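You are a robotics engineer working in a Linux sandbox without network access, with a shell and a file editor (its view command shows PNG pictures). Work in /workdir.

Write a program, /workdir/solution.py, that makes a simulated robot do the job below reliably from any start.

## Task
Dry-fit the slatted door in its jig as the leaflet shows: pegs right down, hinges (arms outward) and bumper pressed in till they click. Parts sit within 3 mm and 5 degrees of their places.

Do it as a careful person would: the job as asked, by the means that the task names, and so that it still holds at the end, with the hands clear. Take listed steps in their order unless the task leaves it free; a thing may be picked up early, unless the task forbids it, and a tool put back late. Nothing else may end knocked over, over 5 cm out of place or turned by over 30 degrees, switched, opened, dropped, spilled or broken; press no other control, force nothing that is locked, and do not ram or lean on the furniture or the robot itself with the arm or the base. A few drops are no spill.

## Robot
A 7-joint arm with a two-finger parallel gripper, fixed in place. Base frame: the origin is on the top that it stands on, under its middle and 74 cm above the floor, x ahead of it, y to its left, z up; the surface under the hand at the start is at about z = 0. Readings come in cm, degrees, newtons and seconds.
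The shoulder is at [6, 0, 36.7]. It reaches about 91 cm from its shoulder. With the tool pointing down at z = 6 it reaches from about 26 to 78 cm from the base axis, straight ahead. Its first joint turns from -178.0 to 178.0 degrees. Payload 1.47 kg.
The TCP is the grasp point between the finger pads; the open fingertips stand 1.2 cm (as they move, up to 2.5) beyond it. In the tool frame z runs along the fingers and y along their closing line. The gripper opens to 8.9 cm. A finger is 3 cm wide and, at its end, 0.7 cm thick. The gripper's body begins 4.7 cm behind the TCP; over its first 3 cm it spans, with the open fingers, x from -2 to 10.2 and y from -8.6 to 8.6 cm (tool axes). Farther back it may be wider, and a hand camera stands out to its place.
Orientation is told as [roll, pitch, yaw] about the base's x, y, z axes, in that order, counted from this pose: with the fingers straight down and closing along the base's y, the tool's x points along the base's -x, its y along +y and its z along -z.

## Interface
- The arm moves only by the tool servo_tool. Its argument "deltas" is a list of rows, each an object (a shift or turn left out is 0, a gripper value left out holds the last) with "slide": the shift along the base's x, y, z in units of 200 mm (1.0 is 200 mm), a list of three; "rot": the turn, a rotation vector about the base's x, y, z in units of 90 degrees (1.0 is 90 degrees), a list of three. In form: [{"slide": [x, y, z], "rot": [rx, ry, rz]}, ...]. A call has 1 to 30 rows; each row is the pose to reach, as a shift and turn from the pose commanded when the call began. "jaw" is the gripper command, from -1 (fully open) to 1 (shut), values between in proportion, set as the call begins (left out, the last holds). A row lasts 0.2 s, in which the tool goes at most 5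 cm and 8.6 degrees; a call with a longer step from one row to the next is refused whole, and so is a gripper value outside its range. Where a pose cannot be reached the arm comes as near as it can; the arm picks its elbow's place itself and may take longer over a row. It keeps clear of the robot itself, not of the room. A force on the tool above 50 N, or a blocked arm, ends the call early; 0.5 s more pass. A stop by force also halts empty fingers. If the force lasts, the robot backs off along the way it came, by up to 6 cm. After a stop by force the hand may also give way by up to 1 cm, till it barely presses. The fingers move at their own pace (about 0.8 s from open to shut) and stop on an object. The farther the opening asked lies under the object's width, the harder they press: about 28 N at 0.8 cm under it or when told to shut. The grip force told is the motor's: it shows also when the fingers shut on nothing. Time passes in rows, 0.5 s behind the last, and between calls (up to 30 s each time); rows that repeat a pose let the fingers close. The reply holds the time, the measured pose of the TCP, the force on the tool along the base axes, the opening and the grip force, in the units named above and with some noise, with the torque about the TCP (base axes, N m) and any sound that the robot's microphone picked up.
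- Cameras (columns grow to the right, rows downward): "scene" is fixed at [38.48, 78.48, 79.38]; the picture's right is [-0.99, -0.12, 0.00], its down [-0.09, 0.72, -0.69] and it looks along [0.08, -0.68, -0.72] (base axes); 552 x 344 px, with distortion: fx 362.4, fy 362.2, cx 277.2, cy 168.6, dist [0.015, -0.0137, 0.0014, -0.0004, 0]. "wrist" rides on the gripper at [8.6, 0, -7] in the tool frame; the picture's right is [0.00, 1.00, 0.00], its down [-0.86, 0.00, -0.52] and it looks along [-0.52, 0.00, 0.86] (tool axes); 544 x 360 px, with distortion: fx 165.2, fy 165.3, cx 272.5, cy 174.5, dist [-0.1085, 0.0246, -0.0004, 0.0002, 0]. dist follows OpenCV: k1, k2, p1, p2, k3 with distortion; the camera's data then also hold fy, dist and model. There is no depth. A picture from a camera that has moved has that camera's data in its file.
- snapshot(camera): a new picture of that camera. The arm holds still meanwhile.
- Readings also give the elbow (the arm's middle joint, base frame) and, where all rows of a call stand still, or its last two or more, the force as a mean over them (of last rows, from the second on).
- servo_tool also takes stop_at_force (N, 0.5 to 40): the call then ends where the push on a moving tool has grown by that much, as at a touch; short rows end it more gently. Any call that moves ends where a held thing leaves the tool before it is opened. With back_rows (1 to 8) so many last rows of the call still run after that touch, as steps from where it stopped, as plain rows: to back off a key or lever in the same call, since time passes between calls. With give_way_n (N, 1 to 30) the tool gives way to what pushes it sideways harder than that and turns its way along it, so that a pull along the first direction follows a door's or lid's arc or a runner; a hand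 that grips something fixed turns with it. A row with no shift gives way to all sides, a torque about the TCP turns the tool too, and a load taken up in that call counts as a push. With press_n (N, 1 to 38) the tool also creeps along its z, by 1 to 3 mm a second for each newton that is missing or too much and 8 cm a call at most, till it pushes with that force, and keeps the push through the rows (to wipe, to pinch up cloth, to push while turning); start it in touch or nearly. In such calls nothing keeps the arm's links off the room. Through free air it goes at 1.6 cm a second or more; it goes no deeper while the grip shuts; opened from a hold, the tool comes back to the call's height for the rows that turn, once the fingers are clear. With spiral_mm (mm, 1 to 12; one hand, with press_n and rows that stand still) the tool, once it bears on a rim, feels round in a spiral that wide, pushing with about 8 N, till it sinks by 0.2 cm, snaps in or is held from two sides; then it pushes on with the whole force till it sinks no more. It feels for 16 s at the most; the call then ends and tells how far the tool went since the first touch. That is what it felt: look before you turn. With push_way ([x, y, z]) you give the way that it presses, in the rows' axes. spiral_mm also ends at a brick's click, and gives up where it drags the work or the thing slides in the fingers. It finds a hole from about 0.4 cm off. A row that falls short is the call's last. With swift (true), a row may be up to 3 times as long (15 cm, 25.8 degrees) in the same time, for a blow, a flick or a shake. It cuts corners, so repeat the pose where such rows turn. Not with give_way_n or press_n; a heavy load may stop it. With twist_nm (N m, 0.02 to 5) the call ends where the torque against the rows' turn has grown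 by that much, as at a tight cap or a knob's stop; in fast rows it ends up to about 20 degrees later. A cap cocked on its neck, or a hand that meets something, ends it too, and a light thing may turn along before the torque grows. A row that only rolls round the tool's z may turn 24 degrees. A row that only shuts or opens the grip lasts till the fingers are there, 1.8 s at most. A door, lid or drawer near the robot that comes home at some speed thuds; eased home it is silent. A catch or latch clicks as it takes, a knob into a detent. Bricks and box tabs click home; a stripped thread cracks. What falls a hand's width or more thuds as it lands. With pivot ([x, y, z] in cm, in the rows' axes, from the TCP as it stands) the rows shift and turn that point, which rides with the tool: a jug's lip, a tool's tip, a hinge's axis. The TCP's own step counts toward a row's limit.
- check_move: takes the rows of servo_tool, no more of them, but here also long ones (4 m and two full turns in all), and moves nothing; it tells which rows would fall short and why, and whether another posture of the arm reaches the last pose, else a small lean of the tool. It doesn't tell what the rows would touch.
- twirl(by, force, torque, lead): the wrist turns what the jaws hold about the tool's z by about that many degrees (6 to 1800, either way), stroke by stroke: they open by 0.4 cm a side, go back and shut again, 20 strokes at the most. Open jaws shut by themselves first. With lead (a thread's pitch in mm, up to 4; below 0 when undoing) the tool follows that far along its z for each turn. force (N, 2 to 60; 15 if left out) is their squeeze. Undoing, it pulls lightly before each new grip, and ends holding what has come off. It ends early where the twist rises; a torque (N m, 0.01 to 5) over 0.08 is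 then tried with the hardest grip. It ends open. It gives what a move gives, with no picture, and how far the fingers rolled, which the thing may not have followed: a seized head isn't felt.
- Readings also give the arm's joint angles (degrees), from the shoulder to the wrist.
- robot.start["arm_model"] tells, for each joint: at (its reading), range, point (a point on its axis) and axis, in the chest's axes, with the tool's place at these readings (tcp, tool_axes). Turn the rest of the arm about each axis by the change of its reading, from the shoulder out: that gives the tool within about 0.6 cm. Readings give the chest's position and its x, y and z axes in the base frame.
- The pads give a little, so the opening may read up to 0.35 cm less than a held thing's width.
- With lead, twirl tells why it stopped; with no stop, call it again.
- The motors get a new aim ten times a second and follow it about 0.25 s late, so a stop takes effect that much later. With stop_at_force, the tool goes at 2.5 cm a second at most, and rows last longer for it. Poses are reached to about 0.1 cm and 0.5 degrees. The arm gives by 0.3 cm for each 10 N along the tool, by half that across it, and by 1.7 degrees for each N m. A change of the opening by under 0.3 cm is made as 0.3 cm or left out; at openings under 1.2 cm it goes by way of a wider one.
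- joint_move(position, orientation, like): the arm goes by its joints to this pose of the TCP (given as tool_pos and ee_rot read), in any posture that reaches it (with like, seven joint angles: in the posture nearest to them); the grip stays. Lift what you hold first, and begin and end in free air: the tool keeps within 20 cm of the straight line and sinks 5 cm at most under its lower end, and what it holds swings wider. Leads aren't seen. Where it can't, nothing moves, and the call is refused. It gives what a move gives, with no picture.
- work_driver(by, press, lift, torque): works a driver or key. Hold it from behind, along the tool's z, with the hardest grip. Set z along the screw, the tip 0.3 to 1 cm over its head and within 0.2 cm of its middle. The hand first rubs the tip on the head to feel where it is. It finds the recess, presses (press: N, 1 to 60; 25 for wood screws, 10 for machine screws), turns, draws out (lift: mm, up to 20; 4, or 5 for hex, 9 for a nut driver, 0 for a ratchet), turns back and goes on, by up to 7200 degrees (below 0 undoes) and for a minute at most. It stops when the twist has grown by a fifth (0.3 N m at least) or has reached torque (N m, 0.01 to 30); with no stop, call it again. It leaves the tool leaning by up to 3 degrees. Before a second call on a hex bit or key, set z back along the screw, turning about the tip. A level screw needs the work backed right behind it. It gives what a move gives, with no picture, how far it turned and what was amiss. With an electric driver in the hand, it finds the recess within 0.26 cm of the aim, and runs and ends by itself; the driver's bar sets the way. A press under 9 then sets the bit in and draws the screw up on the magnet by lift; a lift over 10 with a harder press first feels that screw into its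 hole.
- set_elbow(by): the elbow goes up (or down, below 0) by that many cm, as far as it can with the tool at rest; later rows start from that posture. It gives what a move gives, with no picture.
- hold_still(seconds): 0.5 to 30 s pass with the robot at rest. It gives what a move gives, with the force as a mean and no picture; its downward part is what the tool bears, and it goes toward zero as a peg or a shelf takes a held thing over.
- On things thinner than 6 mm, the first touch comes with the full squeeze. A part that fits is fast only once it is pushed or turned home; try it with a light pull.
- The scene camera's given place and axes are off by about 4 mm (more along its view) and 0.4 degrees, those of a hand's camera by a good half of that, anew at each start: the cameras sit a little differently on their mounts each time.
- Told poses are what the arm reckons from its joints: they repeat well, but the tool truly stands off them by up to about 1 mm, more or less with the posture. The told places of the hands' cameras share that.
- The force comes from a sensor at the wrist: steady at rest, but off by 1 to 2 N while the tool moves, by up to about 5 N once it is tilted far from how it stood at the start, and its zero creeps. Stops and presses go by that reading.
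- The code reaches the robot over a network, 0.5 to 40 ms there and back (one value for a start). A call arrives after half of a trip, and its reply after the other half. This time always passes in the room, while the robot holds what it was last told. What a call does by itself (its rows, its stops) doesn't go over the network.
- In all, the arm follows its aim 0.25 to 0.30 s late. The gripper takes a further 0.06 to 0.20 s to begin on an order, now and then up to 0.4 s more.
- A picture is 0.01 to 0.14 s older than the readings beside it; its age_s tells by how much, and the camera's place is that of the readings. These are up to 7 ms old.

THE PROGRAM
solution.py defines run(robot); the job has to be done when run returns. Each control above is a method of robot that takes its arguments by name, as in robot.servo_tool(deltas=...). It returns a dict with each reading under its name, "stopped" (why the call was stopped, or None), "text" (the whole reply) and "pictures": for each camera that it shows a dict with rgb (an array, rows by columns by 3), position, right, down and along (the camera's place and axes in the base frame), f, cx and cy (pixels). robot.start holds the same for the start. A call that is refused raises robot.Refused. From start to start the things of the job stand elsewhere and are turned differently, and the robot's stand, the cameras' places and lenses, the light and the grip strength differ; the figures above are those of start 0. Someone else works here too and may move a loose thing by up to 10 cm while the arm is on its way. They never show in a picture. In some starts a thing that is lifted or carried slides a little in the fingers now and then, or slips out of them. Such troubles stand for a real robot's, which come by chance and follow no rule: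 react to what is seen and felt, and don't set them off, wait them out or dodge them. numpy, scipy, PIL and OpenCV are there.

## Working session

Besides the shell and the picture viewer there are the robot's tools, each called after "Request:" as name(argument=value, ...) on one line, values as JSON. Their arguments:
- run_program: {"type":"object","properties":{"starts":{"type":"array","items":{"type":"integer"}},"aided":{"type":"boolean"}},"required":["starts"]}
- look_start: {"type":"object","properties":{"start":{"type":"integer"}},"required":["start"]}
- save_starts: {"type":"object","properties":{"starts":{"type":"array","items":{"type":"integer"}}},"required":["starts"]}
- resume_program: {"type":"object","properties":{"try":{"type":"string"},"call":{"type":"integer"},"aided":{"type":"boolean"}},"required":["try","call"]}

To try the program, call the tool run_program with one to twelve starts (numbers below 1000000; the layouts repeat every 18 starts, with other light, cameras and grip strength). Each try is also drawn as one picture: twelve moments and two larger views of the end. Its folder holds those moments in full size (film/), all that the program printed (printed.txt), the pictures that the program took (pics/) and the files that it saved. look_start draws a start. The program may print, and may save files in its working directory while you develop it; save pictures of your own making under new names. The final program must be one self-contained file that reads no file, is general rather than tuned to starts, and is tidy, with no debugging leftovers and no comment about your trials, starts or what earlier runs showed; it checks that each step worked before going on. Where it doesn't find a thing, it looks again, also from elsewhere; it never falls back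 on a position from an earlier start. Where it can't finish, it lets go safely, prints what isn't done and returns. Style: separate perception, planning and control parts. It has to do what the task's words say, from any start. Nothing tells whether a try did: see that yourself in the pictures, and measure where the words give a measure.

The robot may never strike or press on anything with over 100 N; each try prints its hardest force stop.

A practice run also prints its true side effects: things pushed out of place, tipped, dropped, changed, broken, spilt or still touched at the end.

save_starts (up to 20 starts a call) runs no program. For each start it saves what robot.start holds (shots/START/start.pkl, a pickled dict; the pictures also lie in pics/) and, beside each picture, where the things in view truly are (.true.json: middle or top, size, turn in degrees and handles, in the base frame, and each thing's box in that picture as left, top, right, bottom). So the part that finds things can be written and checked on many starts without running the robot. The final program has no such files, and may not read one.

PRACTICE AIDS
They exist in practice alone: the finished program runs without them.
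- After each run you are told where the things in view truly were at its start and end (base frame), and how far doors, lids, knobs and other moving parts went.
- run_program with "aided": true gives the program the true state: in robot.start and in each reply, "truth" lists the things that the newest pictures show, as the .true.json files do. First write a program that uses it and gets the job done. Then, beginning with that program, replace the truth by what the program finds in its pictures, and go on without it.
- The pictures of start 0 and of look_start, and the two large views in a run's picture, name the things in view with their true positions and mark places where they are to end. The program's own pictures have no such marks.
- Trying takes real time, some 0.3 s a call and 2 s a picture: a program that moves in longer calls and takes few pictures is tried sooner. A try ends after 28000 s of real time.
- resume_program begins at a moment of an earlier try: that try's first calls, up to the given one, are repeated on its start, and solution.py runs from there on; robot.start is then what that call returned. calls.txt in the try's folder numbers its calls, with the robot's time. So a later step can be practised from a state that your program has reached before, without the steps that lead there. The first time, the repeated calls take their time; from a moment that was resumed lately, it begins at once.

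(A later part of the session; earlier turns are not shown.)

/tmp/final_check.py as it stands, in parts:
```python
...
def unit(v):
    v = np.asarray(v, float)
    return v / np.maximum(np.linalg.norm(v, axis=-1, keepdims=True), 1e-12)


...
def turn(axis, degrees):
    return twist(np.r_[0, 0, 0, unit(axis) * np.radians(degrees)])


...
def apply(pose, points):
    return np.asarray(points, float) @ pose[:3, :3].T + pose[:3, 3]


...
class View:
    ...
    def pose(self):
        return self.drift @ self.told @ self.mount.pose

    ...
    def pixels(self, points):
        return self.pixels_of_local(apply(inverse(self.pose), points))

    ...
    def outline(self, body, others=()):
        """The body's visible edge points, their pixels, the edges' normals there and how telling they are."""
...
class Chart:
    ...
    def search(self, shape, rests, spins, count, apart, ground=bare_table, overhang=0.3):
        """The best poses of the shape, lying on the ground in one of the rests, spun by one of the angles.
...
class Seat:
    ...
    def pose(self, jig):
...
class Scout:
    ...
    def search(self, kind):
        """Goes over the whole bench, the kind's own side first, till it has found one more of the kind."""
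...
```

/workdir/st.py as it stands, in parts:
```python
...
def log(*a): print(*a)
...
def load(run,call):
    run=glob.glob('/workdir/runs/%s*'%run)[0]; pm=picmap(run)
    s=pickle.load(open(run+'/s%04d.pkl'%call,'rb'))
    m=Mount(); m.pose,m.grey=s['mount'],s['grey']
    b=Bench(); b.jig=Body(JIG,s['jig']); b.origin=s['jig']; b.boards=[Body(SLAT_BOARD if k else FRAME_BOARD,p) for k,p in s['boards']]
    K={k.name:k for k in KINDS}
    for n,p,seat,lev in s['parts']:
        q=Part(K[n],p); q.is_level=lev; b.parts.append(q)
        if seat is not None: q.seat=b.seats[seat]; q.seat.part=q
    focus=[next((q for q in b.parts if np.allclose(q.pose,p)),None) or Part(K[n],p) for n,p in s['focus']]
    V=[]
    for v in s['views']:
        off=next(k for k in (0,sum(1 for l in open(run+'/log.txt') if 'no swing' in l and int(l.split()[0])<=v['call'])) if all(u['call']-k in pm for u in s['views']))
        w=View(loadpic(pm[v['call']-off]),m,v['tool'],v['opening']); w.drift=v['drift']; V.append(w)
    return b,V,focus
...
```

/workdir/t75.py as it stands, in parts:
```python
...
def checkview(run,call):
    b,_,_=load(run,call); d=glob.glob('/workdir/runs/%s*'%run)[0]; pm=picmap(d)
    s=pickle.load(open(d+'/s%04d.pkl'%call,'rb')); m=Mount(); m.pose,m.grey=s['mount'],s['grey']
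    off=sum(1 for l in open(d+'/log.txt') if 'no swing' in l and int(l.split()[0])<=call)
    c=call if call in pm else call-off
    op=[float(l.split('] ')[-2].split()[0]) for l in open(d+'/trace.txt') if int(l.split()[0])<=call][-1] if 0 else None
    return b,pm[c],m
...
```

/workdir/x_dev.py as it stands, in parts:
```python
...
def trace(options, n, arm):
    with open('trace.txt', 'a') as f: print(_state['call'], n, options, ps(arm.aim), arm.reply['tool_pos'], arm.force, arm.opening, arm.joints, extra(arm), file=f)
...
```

```bash
cd /workdir && cat src/20_view.py; sed -n 1,140p src/30_bench.py
```

```text
# ======================================================================================
# Perception: pictures, and fitting shapes to their edges
# ======================================================================================

class Mount:
    """How a camera truly sits, relative to its told pose, and the tint in which it shows grey."""

    def __init__(self):
        self.pose, self.grey = np.eye(4), np.array([0.02, -0.06])


def camera_pose(picture):
    return frame(picture["right"], picture["along"], picture["position"])


def hand_shadow(opening):
    """A solid that covers the hand as its own camera sees it."""
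    tip, half = finger_reach(opening), opening / 2
    boxes = [(-4, 3.9, -9, 9, -14, -5.4)]
    for side in (-1, 1):
        boxes += [(-1.65, 1.65, side * (half - 0.08), side * (half + 0.85), tip - 4.5, tip + 0.15),
                  (-1.2, 1.2, side * half, side * (half + 1.45), tip - 4.5, tip - 0.6),
                  (-2, 2, side * min(half - 0.1, 1.5), side * (half + 2.2), -9, tip - 4.6),
                  (-2, 2, side * (half - 0.1), side * (half + 2.2), -9, tip - 3.5),
                  (-2, 2, side * half, side * 9, -9, tip - 4.6)]
    return Solid(boxes)


class View:
    """A picture with its camera. tool and opening are given for the camera on the hand.
    drift takes the poses that the arm reckoned for this picture to where they truly were."""

    def __init__(self, picture, mount, tool=None, opening=None):
        self.rgb, self.mount, self.tool, self.drift = picture["rgb"], mount, tool, np.eye(4)
        self.told = camera_pose(picture)
        self.focal = np.array([picture["f"], picture.get("fy", picture["f"])])
        self.centre = np.array([picture["cx"], picture["cy"]])
        self.lens = np.array(picture.get("dist", np.zeros(5)), float)
        self.smooth = cv2.GaussianBlur(self.rgb.astype(np.float32), (0, 0), 0.7)
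        self.slopes = [cv2.Sobel(self.smooth, -1, i, 1 - i, scale=1 / 8) for i in (1, 0)]
        self.light = cv2.GaussianBlur(self.smooth.mean(2), (0, 0), 2.5) + 40
        self.brightness = float(np.median(self.rgb[::4, ::4]))
        self.shadow = None if tool is None else hand_shadow(opening)

    @property
    def hand(self):
        return self.shadow and Body(self.shadow, self.drift @ self.tool)

    @property
    def pose(self):
        return self.drift @ self.told @ self.mount.pose

    @property
    def eye(self):
        return self.pose[:3, 3]

    def pixels_of_local(self, local):
        depth = np.maximum(local[..., 2], 1e-3)
        x, y = local[..., 0] / depth, local[..., 1] / depth
        k1, k2, p1, p2, k3 = self.lens
        r2 = np.minimum(x * x + y * y, 50)
        gain = 1 + r2 * (k1 + r2 * (k2 + r2 * k3))
        bent = np.stack([x * gain + 2 * p1 * x * y + p2 * (r2 + 2 * x * x),
                         y * gain + p1 * (r2 + 2 * y * y) + 2 * p2 * x * y], -1)
        return bent * self.focal + self.centre

    def pixels(self, points):
        return self.pixels_of_local(apply(inverse(self.pose), points))

    def inside(self, pixels, margin=4):
        return ((pixels > margin) & (pixels < np.array(self.rgb.shape[1::-1]) - 1 - margin)).all(-1)

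    def clear(self, parts=(), fixtures=()):
        """The mask of the pixels that show neither the hand, nor the parts, nor the fixtures' edges."""
        mask = np.zeros(self.rgb.shape[:2], np.uint8)
        mask[2:-2, 2:-2] = 1
        clouds = [apply(self.hand.pose, box_points(box, 1.5)) for box in self.shadow.boxes] if self.hand else []
        for part in parts:
            points = apply(part.pose, part.shape.points + 0.1 * part.shape.out)
            rank = np.argsort(part.shape.points[:, np.argmax(part.shape.high - part.shape.low)])
            clouds += [points[rank[int(a * len(rank)):int((a + 0.4) * len(rank))]] for a in (0, 0.2, 0.4, 0.6)]
        for cloud in clouds:
            local = apply(inverse(self.pose), cloud)
            pixels = self.pixels_of_local(local[local[:, 2] > 0.4 * np.linalg.norm(local, axis=1)])
            if len(pixels):
                cv2.fillConvexPoly(mask, cv2.convexHull(np.round(pixels).astype(np.int32)), 0)
        for fixture in fixtures:
            points, pixels, normals, _ = self.outline(fixture)
            length = 0.6 * fixture.shape.step * self.focal[0] / np.linalg.norm(points - self.eye, axis=1)
            runs = normals[:, ::-1] * (1, -1) * length[:, None]
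            cv2.polylines(mask, np.round(np.stack([pixels - runs, pixels + runs], 1)).astype(np.int32), False, 0, 3)
        return mask

    def sees(self, points, others=()):
        """Whether the points are in the picture and behind neither the hand nor the others."""
        seen = self.inside(self.pixels(points))
        for body in ([self.hand] if self.hand else []) + list(others):
            if seen.any():
                seen[seen] = ~body.hides(points[seen], self.eye)
        return seen

    def outline(self, body, others=()):
        """The body's visible edge points, their pixels, the edges' normals there and how telling they are."""
        points, along, out, telling = body.shape.edges(apply(inverse(body.pose), self.eye))
        axes = body.pose[:3, :3].T
        points, along, out = apply(body.pose, points), along @ axes, out @ axes
        seen = self.sees(points + 0.06 * out, [other for other in others if other is not body])
        points, along, telling = points[seen], along[seen], telling[seen]
        pixels = self.pixels(points)
        run = self.pixels(points + 0.01 * along) - pixels
        across = np.linalg.norm(run, axis=1) > 0.002 * self.focal[0] / np.linalg.norm(points - self.eye, axis=1)
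        return points[across], pixels[across], unit(run[across, ::-1] * (1, -1)), telling[across]

    def contrast(self, pixels, normals, offsets):
        """The strength of edges across the normals, at these offsets from the pixels."""
        spots = (pixels[:, None] + offsets[:, None] * normals[:, None]).astype(np.float32)
        dx, dy = (cv2.remap(slope, spots, None, cv2.INTER_CUBIC) for slope in self.slopes)
        nx, ny = normals[:, 0, None, None], normals[:, 1, None, None]
        power = ((dx * nx + dy * ny) ** 2 - (dx * ny - dy * nx) ** 2).mean(-1)
        return np.sqrt(np.maximum(power, 0)) / cv2.remap(self.light, pixels[:, None].astype(np.float32), None,
                                                         cv2.INTER_LINEAR, borderMode=cv2.BORDER_REPLICATE)

    def nearest_edges(self, pixels, normals, reach):
        """The offset to the likeliest edge along each normal, and how clear it is (0 to 1)."""
        offsets = np.arange(-reach - 1, reach + 1.01, 0.5)
        strength = self.contrast(pixels, normals, offsets)
        inner = strength[:, 2:-2]
        peaks = (inner >= strength[:, 1:-3]) & (inner > strength[:, 3:-1])
        clear = inner ** 2 / (inner ** 2 + 0.025 ** 2)
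        best = (peaks * clear * np.sqrt(inner) * np.exp(-(offsets[2:-2] / reach) ** 2 * 1.5)).argmax(1)
        rows = np.arange(len(pixels))
        before, at, after = (strength[rows, best + k] for k in (0, 2, 4))
        fine = np.clip(0.5 * (before - after) / np.minimum(before - 2 * at + after, -1e-6), -0.5, 0.5)
        return offsets[best + 2] + fine, clear[rows, best] * peaks[rows, best]

    def bears_out(self, pixels, normals):
        """How plainly the picture shows an edge at each of the pixels, from 0 to 1."""
        offsets, clear = self.nearest_edges(pixels, normals, 2)
        return clear * np.exp(-(offsets / 1.3) ** 2)


def crowded(pixels, normals, span=3.5):
    """Marks edge points that have another edge running alongside, too close to tell apart."""
    marks = np.zeros(len(pixels), bool)
    i, j = cKDTree(pixels).query_pairs(span + 1, output_type="ndarray").T
    across = np.abs(((pixels[i] - pixels[j]) * normals[i]).sum(1))
    close = (np.abs((normals[i] * normals[j]).sum(1)) > 0.97) & (across > 0.6) & (across < span)
    marks[i[close]] = marks[j[close]] = True
    return marks


def measure_edges(view, body, others, reach):
    """Pairs the body's edges with the picture's: points in the body's frame, normals, targets, weights."""
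    points, pixels, normals, telling = view.outline(body, others)
    if len(points) < 3:
        return None
    offsets, weights = view.nearest_edges(pixels, normals, reach)
    weights = weights * np.where(crowded(pixels, normals), 0.15, 1.0) * (telling > 0)
    return apply(inverse(body.pose), points), normals, (pixels * normals).sum(1) + offsets, weights


def edge_errors(view, body, pairs, pivot=None):
    """The pairs' errors in pixels, with their derivatives by the body's and by the camera's steps."""
    points, normals, targets, _ = pairs
    points = apply(body.pose, points)
    local = apply(inverse(view.pose), points)
    at = (view.pixels_of_local(local + 1e-3 * np.r_[np.zeros((1, 3)), np.eye(3)][:, None]) * normals).sum(-1)
    slope = (at[1:] - at[0]).T / 1e-3
    world = slope @ view.pose[:3, :3].T
    levers = points - (body.place if pivot is None else pivot)
    return targets - at[0], np.c_[world, np.cross(levers, world)], -np.c_[slope, np.cross(local, slope)]


def spread(across, up, tilt, spin):
    """The stiffness of a belief in a pose, from its deviations in cm and degrees."""
    return np.diag(1 / np.array([across, across, up, *np.radians([tilt, tilt, spin])]) ** 2)


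def least_squares(terms, scale, stiffness, offset):
    """One robust step. terms are (errors, derivatives, weights); offset is the way gone from the belief."""
    normal, pull = stiffness.copy(), -stiffness @ offset
    for errors, rows, weights in terms:
        weights = weights / (1 + (errors / scale) ** 2) ** 2 * min(1.0, 1 / scale) * 0.5
        normal += rows.T @ (rows * weights[:, None])
        pull += rows.T @ (errors * weights)
    return np.linalg.solve(normal, pull)


def carry(bodies, pose):
    """Takes the first body to the pose, and the others along with it."""
    motion = pose @ inverse(bodies[0].pose)
    for rider in bodies[1:]:
        rider.pose = motion @ rider.pose
    bodies[0].pose = pose


def fit(body, views, belief, reaches=(6, 3, 2), others=(), riders=()):
    """Moves the body, with what rides on it, till the edges lie on those of the views."""
    start, bodies = body.pose, [body, *riders]
    for reach in reaches:
        found = [(view, each, measure_edges(view, each, others, reach)) for view in views for each in bodies]
        for scale in (0.6 * reach, 0.4 * reach, 0.3 * reach):
            terms = [(*edge_errors(view, each, pairs, body.place)[:2], pairs[3])
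                     for view, each, pairs in found if pairs]
            carry(bodies, moved(body.pose, least_squares(terms, scale, belief, difference(body.pose, start))))


def register(view, landmarks, others):
    """Sets the view's drift so that it shows the landmarks where they are known to be."""
    reckoned, offset = view.told @ view.mount.pose, np.zeros(6)
    for reach in (3, 2):
        found = [(body, measure_edges(view, body, others, reach)) for body in landmarks]
        for scale in (0.5 * reach, 0.3 * reach):
            terms = [(*edge_errors(view, body, pairs)[::2], pairs[3]) for body, pairs in found if pairs]
            offset += least_squares(terms, scale, spread(0.03, 0.03, 0.04, 0.04), offset)
            view.drift = reckoned @ twist(offset) @ inverse(reckoned)


def calibrate(mount, bodies, sightings, scales):
    """Moves the mount, and bodies that stand on the table, to agree with the sightings: (view, body, pairs)."""
    starts = [frame(body.pose[:3, 0], Z, body.place * (1, 1, 0)) for body in bodies] + [np.eye(4)]
    stiffness = block_diag(*[spread(2, 0.04, 0.12, 3)] * len(bodies), spread(0.3, 0.3, 0.3, 0.3))
    for scale in scales:
        terms = []
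        for view, body, pairs in sightings:
            if pairs:
                errors, by_body, by_mount = edge_errors(view, body, pairs)
                rows = np.zeros((len(errors), len(starts), 6))
                rows[:, bodies.index(body)], rows[:, -1] = by_body, by_mount
                terms.append((errors, rows.reshape(len(errors), -1), pairs[3]))
        offset = np.concatenate([difference(each.pose, start) for each, start in zip([*bodies, mount], starts)])
        *steps, mount_step = least_squares(terms, scale, stiffness, offset).reshape(-1, 6)
        for body, step in zip(bodies, steps):
            body.pose = moved(body.pose, step)
        mount.pose = mount.pose @ twist(mount_step)


def lengthwise(headings, weights):
    """Marks the edges that run about the commonest way."""
    commonest = np.degrees(np.angle(np.sum(weights * np.exp(2j * np.radians(headings))))) / 2
    return np.abs(wrap(2 * (headings - commonest))) < 60


def balanced(along, across):
    """One score from those of a shape's lengthwise and other edges: mere parallel lines get little."""
    return along ** 0.6 * across ** 0.4


def support(body, views, others=(), masks=None):
    """The share of the body's edges that the views bear out. Outside the masks an edge proves little."""
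    totals, counts = np.zeros(2), np.ones(2)
    for k, view in enumerate(views):
        _, pixels, normals, telling = view.outline(body, others)
        if len(pixels) >= 3:
            borne = view.bears_out(pixels, normals)
            if masks:
                columns, rows = np.round(pixels).astype(int).T
                borne = np.where(masks[k][rows, columns], borne, 0.5 * borne)
            along = lengthwise(heading(normals.T), telling)
            groups = np.array([along, ~along]) * telling
            totals, counts = totals + groups @ borne, counts + groups.sum(1)
    return balanced(*(totals / counts))


def shows_through(body, views, behind, others):
    """Of the edges of the things behind that the body would hide, the share that the views show all the same."""
    shown = [np.zeros(5)]
    for view in views:
        own = view.outline(body)[1]
        for each in behind if len(own) else ():
            points, pixels, normals, telling = view.outline(each, others)
            hidden = body.hides(points, view.eye) & (telling > 0) & (cKDTree(own).query(pixels)[0] > 4)
            if hidden.sum() > 2:
                shown.append(view.bears_out(pixels[hidden], normals[hidden]))
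    return np.concatenate(shown).mean()


# ======================================================================================
# Perception: the kinds of parts, their seats in the jig, and what is on the bench
# ======================================================================================

# Stretches of the bench in the jig's frame: x0, x1, y0, y1.
FRAME_SIDE, SLAT_SIDE, JIG_TOP = (-60, -14, -20, 18), (14, 56, -24, 19), (-14, 14, -24, 20)


def resting(shape, attitude):
    """The shape in this attitude on the ground, with its middle over the origin."""
    x, y, _ = apply(attitude, shape.middle)
    return shift(-x, -y, -apply(attitude, shape.cloud)[:, 2].min()) @ attitude


def lying(shape, roll, middle):
    """The shape on its side, rolled about its z axis, with its middle as low as it gets."""
    poses = (resting(shape, turn(Y, tilt) @ turn(Z, roll)) for tilt in range(72, 109, 3))
    return min(poses, key=lambda pose: apply(pose, middle)[2])


class Kind:
    """A kind of part. It is sought in its sockets on the slat board, then in its rests, spun in steps;
    a sighting counts from the score trust on. entry is how far above its seat it may first touch."""

    def __init__(self, name, shape, count, home, rests, spin, trust, entry, sockets=()):
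        self.name, self.shape, self.count, self.home = name, shape, count, home
        self.rests = [resting(shape, rest) for rest in rests]
        self.beds = [rest for rest in self.rests[1:] if 70 < lean(rest[:3, 2]) < 92]
        self.leanings = [resting(shape, turn(Y, tip) @ rest) for rest in self.rests[1:] for tip in either_way(22)]
        self.spin, self.trust, self.entry, self.sockets = spin, trust, entry, sockets
        self.is_small = bool(sockets)


HINGE_STILES = Kind("hinge stile", HINGE_STILE, 1, FRAME_SIDE, [UPRIGHT], 2, 0.38, 0.62)
BUMPER_STILES = Kind("bumper stile", BUMPER_STILE, 1, FRAME_SIDE, [UPRIGHT], 2, 0.38, 0.62)
RAILS = Kind("rail", RAIL, 2, FRAME_SIDE, [UPRIGHT], 2, 0.4, 0.9)
SLATS = Kind("slat", SLAT, 5, SLAT_SIDE, [UPRIGHT], 3, 0.42, 1.2)
PEGS = Kind("peg", PEG, 4, SLAT_SIDE, [UPRIGHT, turn(Y, 90)], 12, 0.28, 1.8,
            [shift(x, -4.5, 3.0) for x in (-10, -6, -2, 2)])
HINGES = Kind("hinge", HINGE, 2, SLAT_SIDE,
              [UPRIGHT] + [lying(HINGE, roll, (-0.2, 0, 1.8)) for roll in range(0, 360, 30)], 10, 0.36, 0.95,
              [shift(x, -11.5, 2.5) for x in (-7.5, 1.5)])
BUMPERS = Kind("bumper", BUMPER, 1, SLAT_SIDE, [turn(Y, tilt) for tilt in (0, 63, 90, 180)], 20, 0.3, 0.9,
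               [shift(9, -11.5, 2.5)])
KINDS = (HINGE_STILES, BUMPER_STILES, RAILS, SLATS, PEGS, HINGES, BUMPERS)
LOOKALIKES = {HINGE_STILES: BUMPER_STILE, BUMPER_STILES: HINGE_STILE}


class Part(Body):
    """A part as last seen. A vague one has been seen from too far to tell how it lies."""

    def __init__(self, kind, pose):
        super().__init__(kind.shape, pose)
        self.kind, self.score, self.seat = kind, 0.0, None
        self.is_level = self.is_vague = False

    @property
    def middle(self):
        return apply(self.pose, self.shape.middle)

    @property
    def is_on_table(self):
        return self.middle[2] < self.kind.rests[0][2, 3] + 0.4


class Seat:
    """Where a part belongs in the jig. It follows its bearers: (seat, spot in the jig's frame)."""

    def __init__(self, kind, drawn, bearers=()):
        self.kind, self.drawn, self.bearers = kind, drawn, bearers
        self.part, self.clicked = None, False

    @property
    def is_open(self):
        return not self.part and all(seat.part for seat, _ in self.bearers)

    def pose(self, jig):
        step = np.zeros(6)
        if self.bearers and all(seat.part for seat, _ in self.bearers):
            drawn = np.array([spot for _, spot in self.bearers], float)
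            truly = np.array([apply(inverse(jig.pose) @ seat.part.pose @ inverse(seat.drawn), spot)
                              for seat, spot in self.bearers])
            step[:2] = (truly - drawn).mean(0)[:2]
            if not self.kind.shape.is_round:
                step[5] = np.radians(wrap(heading(truly[1] - truly[0]) - heading(drawn[1] - drawn[0])))
        return jig.pose @ moved(self.drawn, step)

    def holds(self, part, jig):
        """Whether the part, as last seen, sits here. A small one may still stand proud."""
        pose = self.pose(jig)
        if not self.kind.is_small:
            return part.shape.apart(part.pose, pose) < 0.4
        spun = abs(np.degrees(difference(part.pose, pose)[5]))
        return part.shape.apart(part.pose, pose) < 0.7 and (part.shape.is_round or spun < 3.5)

    def book(self, part, jig):
        pose = self.pose(jig)
        twin = min(part.shape.twins, key=lambda twin: gap(part.pose @ twin, pose)[1])
        part.pose, part.seat, self.part = pose if self.kind.is_small else part.pose @ twin, self, part

    def clear(self):
        self.part.seat = self.part = None


def leaflet_steps():
    """The seats in the leaflet's order."""
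    left = Seat(HINGE_STILES, shift(-9.5, 0, 2.9))
    right = Seat(BUMPER_STILES, shift(9.5, 0, 2.9) @ HALF_TURN)
    rails = {y: Seat(RAILS, shift(0, y, 2.9), [(left, (-9.5, y, 2.9)), (right, (9.5, y, 2.9))])
             for y in (13.75, -13.75)}
    pegs = [Seat(PEGS, shift(x, y, 3.8), [(stile, (x, y, 2.9)), (rails[y], (x, y, 3.8))])
            for y in rails for x, stile in ((-9.5, left), (9.5, right))]
    slats = [Seat(SLATS, shift(0, y, 3.18), [(left, (-7.5, y, 3.8)), (right, (7.5, y, 3.8))]) for y in SLAT_ROWS]
    hinges = [Seat(HINGES, shift(-10.2, y, 3.8), [(left, (-10.2, y + end, 3.8)) for end in (-1, 1)])
              for y in (7.8, -7.8)]
    bumper = Seat(BUMPERS, shift(10.1, 0, 3.8), [(right, (10.1, 0, 3.8))])
    return [left, right, *rails.values(), *pegs, *slats, *hinges, bumper]


class Bench:
    """The jig, the boards and the parts, as last seen. origin is where the jig stood at first."""

    def __init__(self):
        self.stand, self.jig, self.boards, self.parts = Body(ROBOT_STAND, np.eye(4)), None, [], []
        self.seats, self.origin, self.jig_in_doubt = leaflet_steps(), None, False

    @property
    def fixtures(self):
        return [self.jig, *self.boards]

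    @property
    def bodies(self):
        return [self.stand, *self.fixtures, *self.parts]

    @property
    def door(self):
        """The wooden parts that are in their seats."""
        return [part for part in self.parts if part.seat and not part.kind.is_small]

    @property
```

```bash
cd /workdir && cat > t87.py <<'E'
from st import *
import collections
rows=[]
for d in sorted(glob.glob('runs/03[5-8]*')):
    L=open(d+'/log.txt').read().split('\n'); peg=False; first=False
    tr={int(l.split()[0]):l for l in open(d+'/trace.txt')}
    for i,l in enumerate(L):
        w=l.split()
        if len(w)<3: continue
        if w[1] in('MOVE','TURN'): peg=w[1]=='MOVE' and w[2]=='peg'; n=0; last=None
        elif peg and w[1]=='last': last=int(w[0])
        elif peg and w[1]=='in':
            nx=L[i+1].split()
            if nx[1]!='lowered': continue
            sp=L[i+2].split(); went=None
            if sp[1]=='spiral':
                m=re.search(r'first touch: (\[.*?\])',tr[int(sp[0])]); went=m and eval(m.group(1))
            rows.append(dict(run=d[5:],call=int(w[0]),n=n,last=last,score=float(w[3]),low=[float(nx[3][1:]),float(nx[4]),float(nx[5])],sp=float(sp[2]) if sp[1]=='spiral' else None,went=went)); n+=1
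pickle.dump(rows,open('/tmp/pegrows.pkl','wb'))
hit,miss=[],[]
for r in rows:
    if r['n']: continue
    b,V,F=load(r['run'],r['call']); v=V[0]
    seat=min(b.seats[4:8],key=lambda s:np.linalg.norm(s.pose(b.jig)[:3,3]-F[0].place)); sp=seat.pose(b.jig)
    p=v.pixels(apply(v.drift@v.tool,(0,0,3.6)))
    K=5; W,H=30,56
    im=cv2.resize(cv2.getRectSubPix((255*(v.rgb/255.)**.7).astype(np.uint8),(W,H),tuple(p)),None,fx=K,fy=K,interpolation=cv2.INTER_CUBIC)
    def dot(px,c):
        for u in ((px-p+((W-1)/2,(H-1)/2)+.5)*K-.5).round().astype(int):
            if 0<=u[0]<W*K and 0<=u[1]<H*K: im[u[1],u[0]]=c
    a=np.radians(np.arange(0,360,10)); dot(v.pixels(apply(sp,np.c_[.51*np.cos(a),.51*np.sin(a),0*a])),(0,255,255))
    dot(v.outline(F[0],b.bodies)[1],(0,255,0))
    im=np.ascontiguousarray(im[::-1,::-1]); cv2.putText(im,'%s %d'%(r['run'][-3:],r['call']),(2,12),0,.42,(255,255,0)); cv2.putText(im,'%.2f %s'%(r['low'][2],r['sp']),(2,26),0,.42,(255,255,0))
    (miss if r['low'][2]>1.2 else hit).append(im)
def sheet(ims,n=13):
    ims=ims+[0*ims[0]]*(-len(ims)%n)
    return np.vstack([np.hstack(ims[i:i+n]) for i in range(0,len(ims),n)])
cv2.imwrite('v/a.png',sheet(hit[:39])[...,::-1]); cv2.imwrite('v/b.png',sheet(miss)[...,::-1]); print(len(hit),len(miss))
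E
python3 t87.py
```

```text
49 24
```

View /workdir/v/a.png

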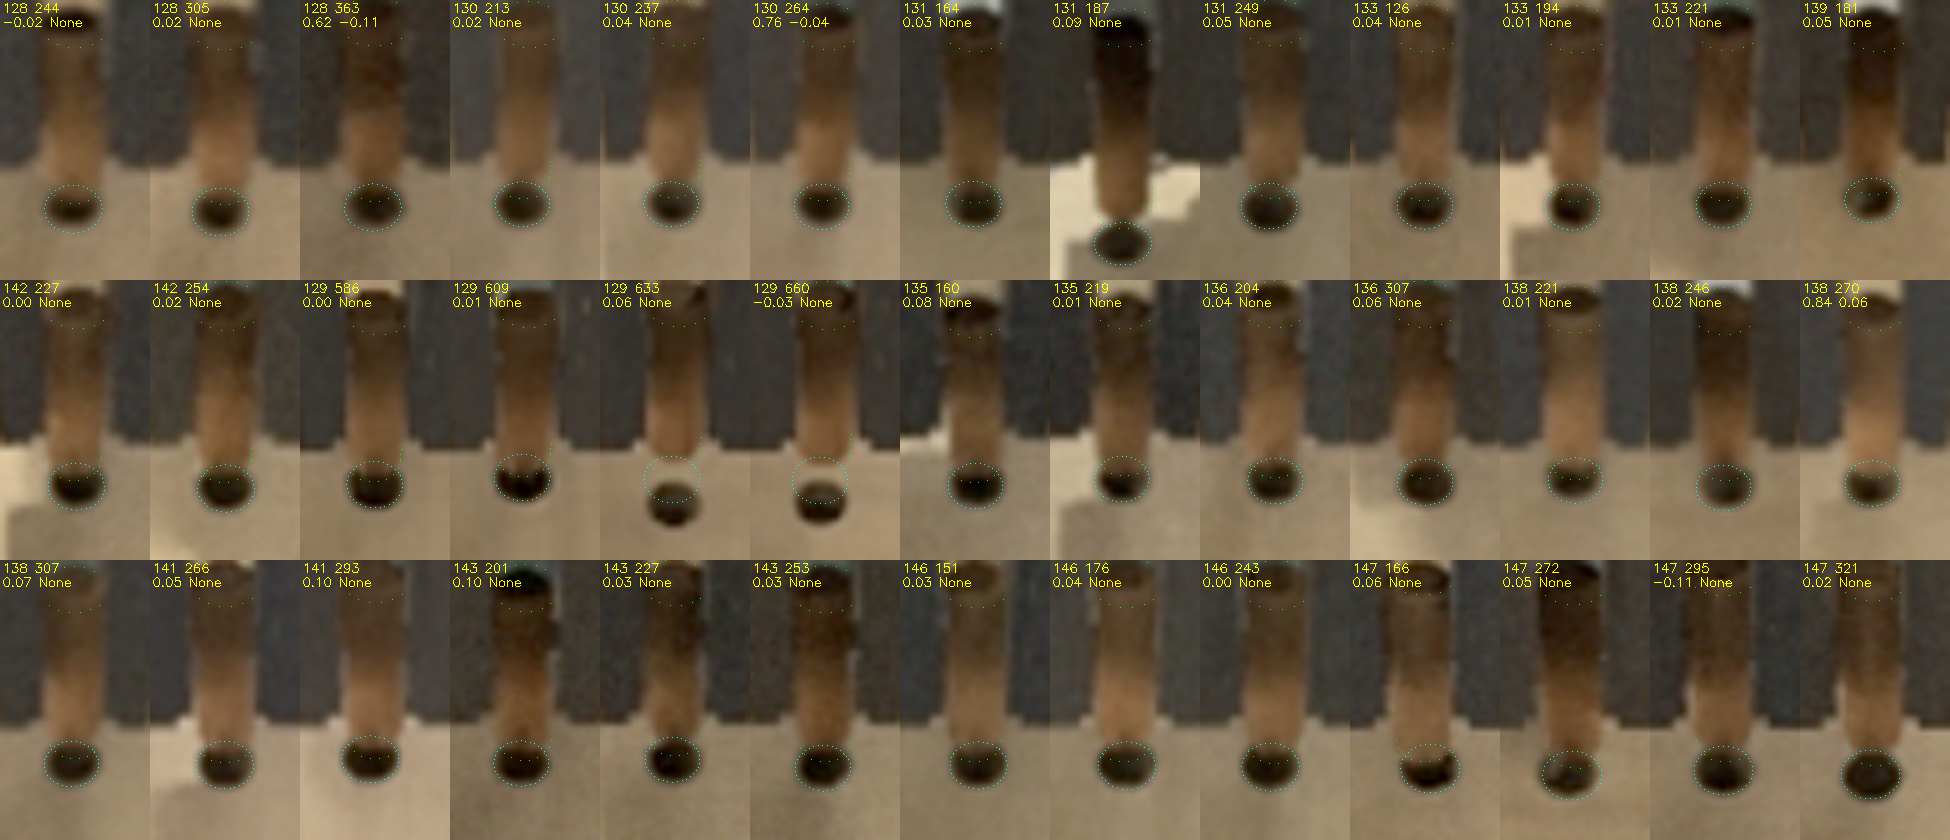

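View /workdir/v/b.png

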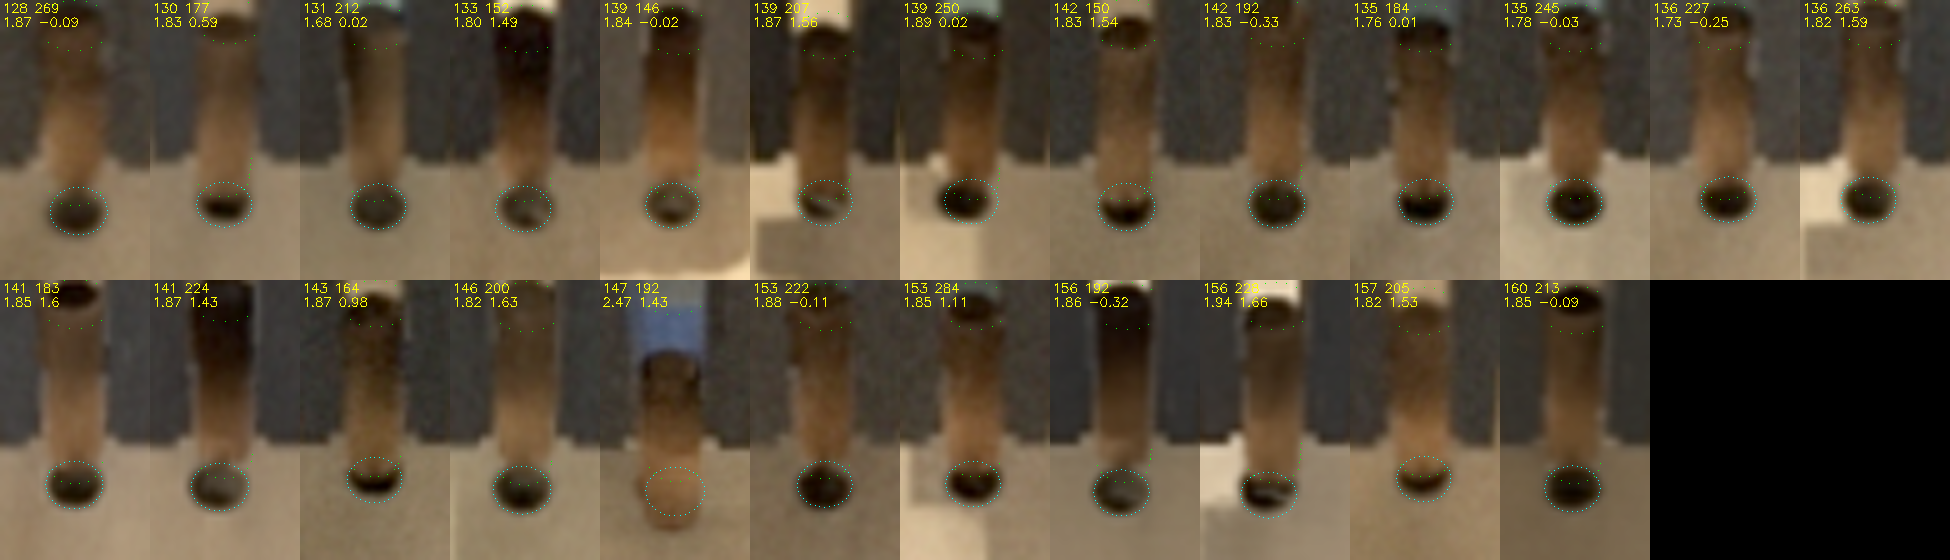

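```bash
cd /workdir && cat > t88.py <<'E'
from st import *
rows=pickle.load(open('/tmp/pegrows.pkl','rb'))
out=[];cache=[]
for r in rows:
    b,V,F=load(r['run'],r['call']); v=V[0]; tool=v.drift@v.tool
    cache.append((r,v.rgb,v.told,v.focal,v.centre,v.lens))
    if r['n'] or r['run'].endswith('129'): continue
    P=F[0].pose
    if P[2,2]<0: P=P@turn(X,180)
    tox=unit(np.cross(P[:3,2],np.cross(tool[:3,0],P[:3,2])))
    res=[]
    for pt,sg in ((P[:3,3]-1.8*P[:3,2]+0.47*tox,1),(P[:3,3]+1.8*P[:3,2]-0.47*tox,-1)):
        p=v.pixels(pt); n=unit(v.pixels(pt+0.05*tox*sg)-p)
        offs=np.arange(-5,3.01,.1)
        px=p+np.arange(-1.5,1.6,.75)[:,None]*n[::-1]*(1,-1)
        spots=(px[:,None]+offs[:,None]*n).astype(np.float32)
        prof=cv2.remap(v.smooth,spots,None,cv2.INTER_CUBIC).mean(0)
        d=np.gradient(prof,axis=0)
        s=-d[:,0] if sg>0 else np.linalg.norm(d,axis=1)
        res+=[offs[s.argmax()],s.max()*10]
    w=None if not r['went'] else (tool[:3,:3].T@r['went']).round(2)
    out.append((res[0],'%s %d tip %.1f (%.0f) top %.1f (%.0f)  L%.2f sp %s went %s  off %s'%(r['run'][-3:],r['call'],*res,r['low'][2],r['sp'],w,r['low'][:2])))
for o in sorted(out): print(o[1])
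E
python3 t88.py; cat src/10_shape.py | sed -n 1,160p
```

```text
139 146 tip -3.4 (18) top 0.7 (52)  L1.84 sp -0.02 went [ 0.1  -0.16  1.86]  off [-0.01, -0.08]
136 263 tip -3.3 (20) top 0.9 (84)  L1.82 sp 1.59 went [ 0.16 -0.13  0.22]  off [-0.03, 0.05]
160 213 tip -3.3 (18) top -0.0 (66)  L1.85 sp -0.09 went [0.17 0.03 0.16]  off [0.04, 0.05]
146 200 tip -3.2 (15) top 0.5 (82)  L1.82 sp 1.63 went [-0.21 -0.25  0.2 ]  off [-0.01, 0.09]
130 213 tip -2.9 (19) top -4.7 (10)  L0.02 sp None went None  off [-0.08, 0.03]
138 246 tip -2.9 (13) top 0.1 (105)  L0.02 sp None went None  off [0.02, 0.0]
139 181 tip -2.9 (15) top -0.0 (116)  L0.05 sp None went None  off [-0.01, 0.01]
139 250 tip -2.9 (16) top 0.3 (66)  L1.89 sp 0.02 went [0.11 0.16 1.84]  off [0.03, 0.04]
157 181 tip -2.9 (12) top -0.2 (101)  L0.07 sp None went None  off [-0.05, 0.03]
136 227 tip -2.8 (23) top -0.7 (30)  L1.73 sp -0.25 went [0.23 0.18 0.29]  off [-0.06, 0.08]
160 298 tip -2.8 (17) top 0.2 (20)  L0.00 sp None went None  off [-0.04, 0.05]
130 237 tip -2.7 (18) top 0.1 (74)  L0.04 sp None went None  off [-0.08, 0.08]
147 321 tip -2.7 (22) top -0.3 (13)  L0.02 sp None went None  off [-0.03, 0.07]
156 192 tip -2.7 (10) top -0.2 (145)  L1.86 sp -0.32 went [ 0.45 -0.07  0.36]  off [0.04, -0.06]
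138 221 tip -2.6 (27) top -0.1 (70)  L0.01 sp None went None  off [-0.01, 0.01]
141 183 tip -2.6 (21) top 0.6 (97)  L1.85 sp 1.6 went [-0.01  0.22  0.23]  off [-0.07, 0.05]
141 224 tip -2.6 (12) top 0.3 (148)  L1.87 sp 1.43 went [ 0.01 -0.15  0.41]  off [0.04, -0.04]
141 293 tip -2.6 (28) top -0.5 (27)  L0.10 sp None went None  off [-0.04, 0.08]
143 227 tip -2.6 (18) top 0.4 (73)  L0.03 sp None went None  off [-0.03, 0.05]
153 257 tip -2.6 (21) top -0.4 (85)  L0.05 sp None went None  off [-0.09, 0.0]
135 245 tip -2.5 (19) top -0.4 (62)  L1.78 sp -0.03 went [0.02 0.05 1.81]  off [0.0, -0.01]
136 307 tip -2.5 (20) top -0.1 (37)  L0.06 sp None went None  off [-0.04, -0.0]
141 266 tip -2.5 (26) top 0.2 (111)  L0.05 sp None went None  off [-0.08, 0.06]
142 192 tip -2.5 (19) top 0.2 (23)  L1.83 sp -0.33 went [0.27 0.1  2.14]  off [0.0, 0.03]
146 151 tip -2.5 (22) top -0.3 (70)  L0.03 sp None went None  off [-0.04, 0.04]
146 176 tip -2.5 (27) top -0.4 (27)  L0.04 sp None went None  off [-0.03, 0.0]
133 152 tip -2.4 (15) top 0.1 (147)  L1.80 sp 1.49 went [-0.11 -0.11  0.29]  off [0.05, -0.01]
133 194 tip -2.4 (20) top 0.1 (71)  L0.01 sp None went None  off [-0.04, 0.07]
138 307 tip -2.4 (25) top -0.2 (22)  L0.07 sp None went None  off [-0.05, 0.02]
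156 270 tip -2.4 (20) top -0.6 (37)  L0.12 sp None went None  off [-0.04, 0.02]
130 264 tip -2.3 (23) top -0.3 (29)  L0.76 sp -0.04 went [-0.    0.08  0.09]  off [0.01, 0.01]
136 204 tip -2.3 (24) top -0.1 (80)  L0.04 sp None went None  off [-0.04, 0.04]
156 166 tip -2.3 (21) top -0.6 (80)  L0.15 sp None went None  off [-0.08, 0.03]
131 164 tip -2.2 (14) top -0.3 (92)  L0.03 sp None went None  off [-0.04, -0.02]
133 126 tip -2.2 (21) top -0.1 (46)  L0.04 sp None went None  off [-0.06, -0.01]
142 254 tip -2.2 (23) top -0.0 (36)  L0.02 sp None went None  off [-0.04, -0.01]
147 272 tip -2.2 (14) top -0.8 (58)  L0.05 sp None went None  off [-0.06, -0.01]
128 363 tip -2.1 (19) top 0.2 (16)  L0.62 sp -0.11 went [-0.03 -0.03  0.03]  off [-0.03, 0.03]
131 212 tip -2.1 (11) top 0.2 (68)  L1.68 sp 0.02 went [-0.07 -0.13  1.65]  off [-0.09, -0.04]
133 221 tip -2.1 (23) top -0.3 (45)  L0.01 sp None went None  off [-0.04, 0.04]
153 222 tip -2.0 (23) top 0.1 (17)  L1.88 sp -0.11 went [0.15 0.1  1.96]  off [-0.01, -0.01]
128 269 tip -1.9 (14) top -0.0 (20)  L1.87 sp -0.09 went [0.23 0.16 1.95]  off [-0.02, 0.02]
143 253 tip -1.9 (19) top -0.4 (38)  L0.03 sp None went None  off [0.03, 0.03]
146 243 tip -1.9 (24) top -0.0 (33)  L0.00 sp None went None  off [-0.02, 0.07]
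147 295 tip -1.9 (18) top 0.6 (79)  L-0.11 sp None went None  off [-0.0, 0.02]
157 335 tip -1.9 (28) top -0.0 (79)  L0.00 sp None went None  off [-0.01, -0.04]
128 305 tip -1.8 (20) top -1.1 (67)  L0.02 sp None went None  off [0.07, -0.02]
160 271 tip -1.8 (25) top -0.4 (56)  L0.01 sp None went None  off [-0.01, 0.08]
160 247 tip -1.7 (16) top -1.6 (27)  L0.06 sp None went None  off [-0.02, 0.03]
143 201 tip -1.6 (20) top -0.6 (33)  L0.10 sp None went None  off [-0.04, 0.02]
131 249 tip -1.5 (13) top -0.4 (21)  L0.05 sp None went None  off [-0.04, 0.03]
157 147 tip -1.5 (16) top -1.4 (28)  L0.77 sp -0.28 went [-0.03 -0.1   1.02]  off [-0.03, -0.04]
135 160 tip -1.4 (22) top -1.1 (75)  L0.08 sp None went None  off [-0.03, 0.03]
142 227 tip -0.8 (26) top -1.4 (74)  L0.00 sp None went None  off [0.03, 0.06]
157 205 tip -0.7 (29) top -2.3 (66)  L1.82 sp 1.53 went [0.21 0.06 0.3 ]  off [-0.02, 0.06]
131 187 tip -0.6 (20) top -1.3 (39)  L0.09 sp None went None  off [-0.01, -0.02]
153 284 tip -0.6 (21) top -2.2 (38)  L1.85 sp 1.11 went [-0.58  0.09  0.72]  off [-0.07, 0.06]
156 228 tip -0.6 (19) top -3.3 (165)  L1.94 sp 1.66 went [ 0.31 -0.24  0.24]  off [0.01, 0.08]
128 244 tip -0.5 (22) top -1.5 (79)  L-0.02 sp None went None  off [0.01, 0.01]
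135 184 tip -0.5 (21) top -2.2 (36)  L1.76 sp 0.01 went [0.05 0.03 1.74]  off [-0.01, 0.05]
138 270 tip -0.2 (32) top -1.6 (99)  L0.84 sp 0.06 went [-0.02  0.11  0.77]  off [0.06, 0.01]
135 219 tip -0.1 (20) top -1.9 (86)  L0.01 sp None went None  off [0.06, -0.0]
147 166 tip 0.1 (29) top -2.5 (74)  L0.06 sp None went None  off [0.04, -0.02]
153 198 tip 0.1 (31) top -2.2 (76)  L0.10 sp None went None  off [0.02, 0.04]
142 150 tip 0.2 (24) top -3.5 (74)  L1.83 sp 1.54 went [0.05 0.21 0.25]  off [-0.04, 0.05]
143 164 tip 0.2 (26) top -2.4 (79)  L1.87 sp 0.98 went [-0.48  0.15  0.87]  off [-0.02, -0.0]
130 177 tip 0.5 (27) top -3.4 (69)  L1.83 sp 0.59 went [-0.48 -0.    1.22]  off [-0.04, -0.01]
139 207 tip 1.1 (14) top -2.6 (110)  L1.87 sp 1.56 went [-0.15  0.05  0.3 ]  off [-0.02, 0.07]
147 192 tip 2.3 (7) top -0.6 (4)  L2.47 sp 1.43 went [ 0.04 -0.13  0.95]  off [-0.47, -0.16]
# ======================================================================================
# Perception: the shapes of the things
# ======================================================================================

def patch(x0, x1, y0, y1, z, step=1.0):
    """Points spread over a level rectangle."""
    xs, ys = (np.linspace(a, b, int(abs(b - a) / step) + 1) for a, b in ((x0, x1), (y0, y1)))
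    return np.array([(x, y, z) for x in xs for y in ys])


def box_points(box, step):
    """Points spread over a box's faces."""
    axes = [np.linspace(a, b, int(np.ceil(abs(b - a) / step)) + 1) for a, b in np.reshape(box, (3, 2))]
    grid = np.stack(np.meshgrid(*axes), -1).reshape(-1, 3)
    return grid[((grid == grid.min(0)) | (grid == grid.max(0))).any(1)]


class Solid:
    """A union of boxes (x0, x1, y0, y1, z0, z1) and upright cylinders (x, y, radius, z0, z1),
    less the bores, which are given like the cylinders."""

    def __init__(self, boxes=(), rounds=(), bores=()):
        self.boxes = np.sort(np.array(boxes, float).reshape(-1, 3, 2), axis=2)
        self.rounds, self.bores = (np.array(each, float).reshape(-1, 5) for each in (rounds, bores))
        bounds = [*self.boxes, *([(x - r, x + r), (y - r, y + r), (a, b)] for x, y, r, a, b in self.rounds)]
        self.low, self.high = np.min(bounds, axis=(0, 2)), np.max(bounds, axis=(0, 2))
        self.corners = np.array(list(itertools.product(*zip(self.low, self.high))))
        self.middle, self.radius = (self.low + self.high) / 2, np.linalg.norm(self.high - self.low) / 2

    def distance(self, points):
        """Each point's distance from the solid; below zero inside."""
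        def nearest(over):
            each = np.linalg.norm(np.maximum(over, 0), axis=-1) + np.minimum(over.max(-1), 0)
            return each.min(1, initial=np.inf)

        def over_rounds(x, y, radius, low, high):
            radial = np.hypot(points[:, :1] - x, points[:, 1:2] - y) - radius
            return np.stack([radial, np.maximum(low - points[:, 2:], points[:, 2:] - high)], -1)

        over_boxes = np.maximum(self.boxes[:, :, 0] - points[:, None], points[:, None] - self.boxes[:, :, 1])
        whole = np.minimum(nearest(over_boxes), nearest(over_rounds(*self.rounds.T)))
        return np.maximum(whole, -nearest(over_rounds(*self.bores.T[:4], np.inf)))

    def skin(self, step):
        """Points spread over the solid's faces."""
        pieces = [box_points(box, step) for box in self.boxes]
        for x, y, radius, low, high in self.rounds:
            angles = np.radians(np.arange(0, 360, 15))
            ring = np.c_[x + radius * np.cos(angles), y + radius * np.sin(angles), 0 * angles]
            pieces += [ring + z * Z for z in np.linspace(low, high, int((high - low) / step) + 2)]
        return np.concatenate(pieces)

    def hides(self, points, eye):
        """Whether the solid lies between each point and the eye."""
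        ray = eye - points
        ray = np.where(np.abs(ray) < 1e-9, 1e-9, ray)
        hidden = np.zeros(len(points), bool)
        a, b = (self.low - points) / ray, (self.high - points) / ray
        near = np.maximum(np.minimum(a, b).max(1), 0) < np.minimum(np.maximum(a, b).min(1), 1)
        if not near.any():
            return hidden
        points, ray = points[near, None], ray[near, None]
        if len(self.boxes):
            a, b = (self.boxes[:, :, 0] - points) / ray, (self.boxes[:, :, 1] - points) / ray
            hit = np.maximum(np.minimum(a, b).max(2), 0) < np.minimum(np.maximum(a, b).min(2), 1)
            hidden[near] = hit.any(1)
        if len(self.rounds):
            offset = points[..., :2] - self.rounds[:, :2]
            square = (ray[..., :2] ** 2).sum(-1)
            middle = -(offset * ray[..., :2]).sum(-1) / square
            half = np.sqrt(np.maximum(middle ** 2 - ((offset ** 2).sum(-1) - self.rounds[:, 2] ** 2) / square, 0))
            a, b = ((self.rounds[:, k] - points[..., 2]) / ray[..., 2] for k in (3, 4))
            enter = np.maximum(np.maximum(np.minimum(a, b), middle - half), 0)
            hidden[near] |= (enter < np.minimum(np.minimum(np.maximum(a, b), middle + half), 1)).any(1)
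        return hidden


class Shape(Solid):
    """A solid with its edges, and with circles (middle, normal, radius) drawn on it for screw heads.
    paint lists (colour, points that show it); twins are the turns that leave the shape as it is.
    Edges under floor lie in shadow and tell nothing."""

    def __init__(self, boxes=(), rounds=(), bores=(), circles=(), paint=(), twins=(), step=0.3, floor=-np.inf):
        super().__init__(boxes, rounds, bores)
        self.step, self.paint, self.twins = step, paint, [np.eye(4), *twins]
        self.is_round = not len(self.boxes)
        pieces = [self._box_edges(box) for box in self.boxes]
        for x, y, radius, low, high in self.rounds:
            for z, side in ((low, -1), (high, 1)):
                points, along, out = self._ring((x, y, z), Z, radius)
                pieces.append(self._creases(points, along, out, np.tile(side * Z, (len(out), 1))))
        plain = sum(len(piece[0]) for piece in pieces)
        mouths = [((x, y, high), Z, radius) for x, y, radius, _, high in self.bores]
        for middle, normal, radius in [*mouths, *circles]:
            points, along, out = self._ring(middle, normal, radius)
            pieces.append((points, along, np.tile(normal, (len(out), 1))))
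        points, along, out = (np.concatenate(column) for column in zip(*pieces))
        keep = np.unique(np.round(np.c_[points / step * 1.5, np.abs(along)]), axis=0, return_index=True)[1]
        keep = np.sort(keep)
        self.points, self.along, self.out = points[keep], along[keep], out[keep]
        self.telling = np.where(keep < plain, 1.0, 12 * step) * (self.points[:, 2] > floor)
        self.cloud = self.skin(3 * step)

    def _ring(self, middle, normal, radius):
        count = max(16, int(2 * np.pi * radius / self.step))
        angle = np.arange(count) * 2 * np.pi / count
        axes = frame(np.roll(normal, 1), normal)[:3, :3]
        out = np.c_[np.cos(angle), np.sin(angle)] @ axes[:, :2].T
        return middle + radius * out, np.cross(normal, out), out

    def _box_edges(self, box):
        edges = []
        for axis in range(3):
            first, second = (axis + 1) % 3, (axis + 2) % 3
            count = int((box[axis, 1] - box[axis, 0]) / self.step)
            for i, j in itertools.product((0, 1), repeat=2):
                points = np.zeros((count, 3))
                points[:, axis] = np.interp(np.arange(count) + 0.5, (0, count), box[axis])
                points[:, first], points[:, second] = box[first, i], box[second, j]
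                ones = np.ones((count, 1))
                axes = np.eye(3)
                edges.append(self._creases(points, ones * axes[axis], ones * axes[first] * (2 * i - 1),
                                           ones * axes[second] * (2 * j - 1)))
        return [np.concatenate(column) for column in zip(*edges)]

    def _creases(self, points, along, first, second):
        """Keeps the points at which the whole solid has an edge, with the way out of it."""
        ways = np.stack([first + second, first - second, second - first, -first - second], 1)
        free = self.distance((points[:, None] + 0.01 * ways).reshape(-1, 3)).reshape(-1, 4) > 0
        keep = free.sum(1) % 2 == 1
        return points[keep], along[keep], unit((ways * free[..., None]).sum(1)[keep])

    def apart(self, pose, other):
        """How far the shape's corners lie apart at two poses, whichever way round it is taken."""
        corners = self.corners * (Z if self.is_round else 1)
        return min(np.linalg.norm(apply(pose @ twin, corners) - apply(other, corners), axis=1).max()
                   for twin in self.twins)

    def edges(self, eye):
        """The edge points that show from the eye, their directions, their ways out and how telling they are."""
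        pieces = [(self.points, self.along, self.out, self.telling)]
        for x, y, radius, low, high in self.rounds:
            away = np.hypot(eye[0] - x, eye[1] - y)
            if away > 1.5 * radius:
                count = max(3, int((high - low) / self.step))
                heights = np.interp(np.arange(count) + 0.5, (0, count), (low, high))
                for side in (-1, 1):
                    angle = np.arctan2(eye[1] - y, eye[0] - x) + side * np.arccos(radius / away)
                    out = np.tile((np.cos(angle), np.sin(angle), 0), (count, 1))
                    points = radius * out + (x, y, 0) + heights[:, None] * Z
                    pieces.append((points, np.tile(Z, (count, 1)), out, np.ones(count)))
        points, along, out, telling = (np.concatenate(column) for column in zip(*pieces))
        shown = ~self.hides(points + 0.012 * out, eye)
        return points[shown], along[shown], out[shown], telling[shown]
```

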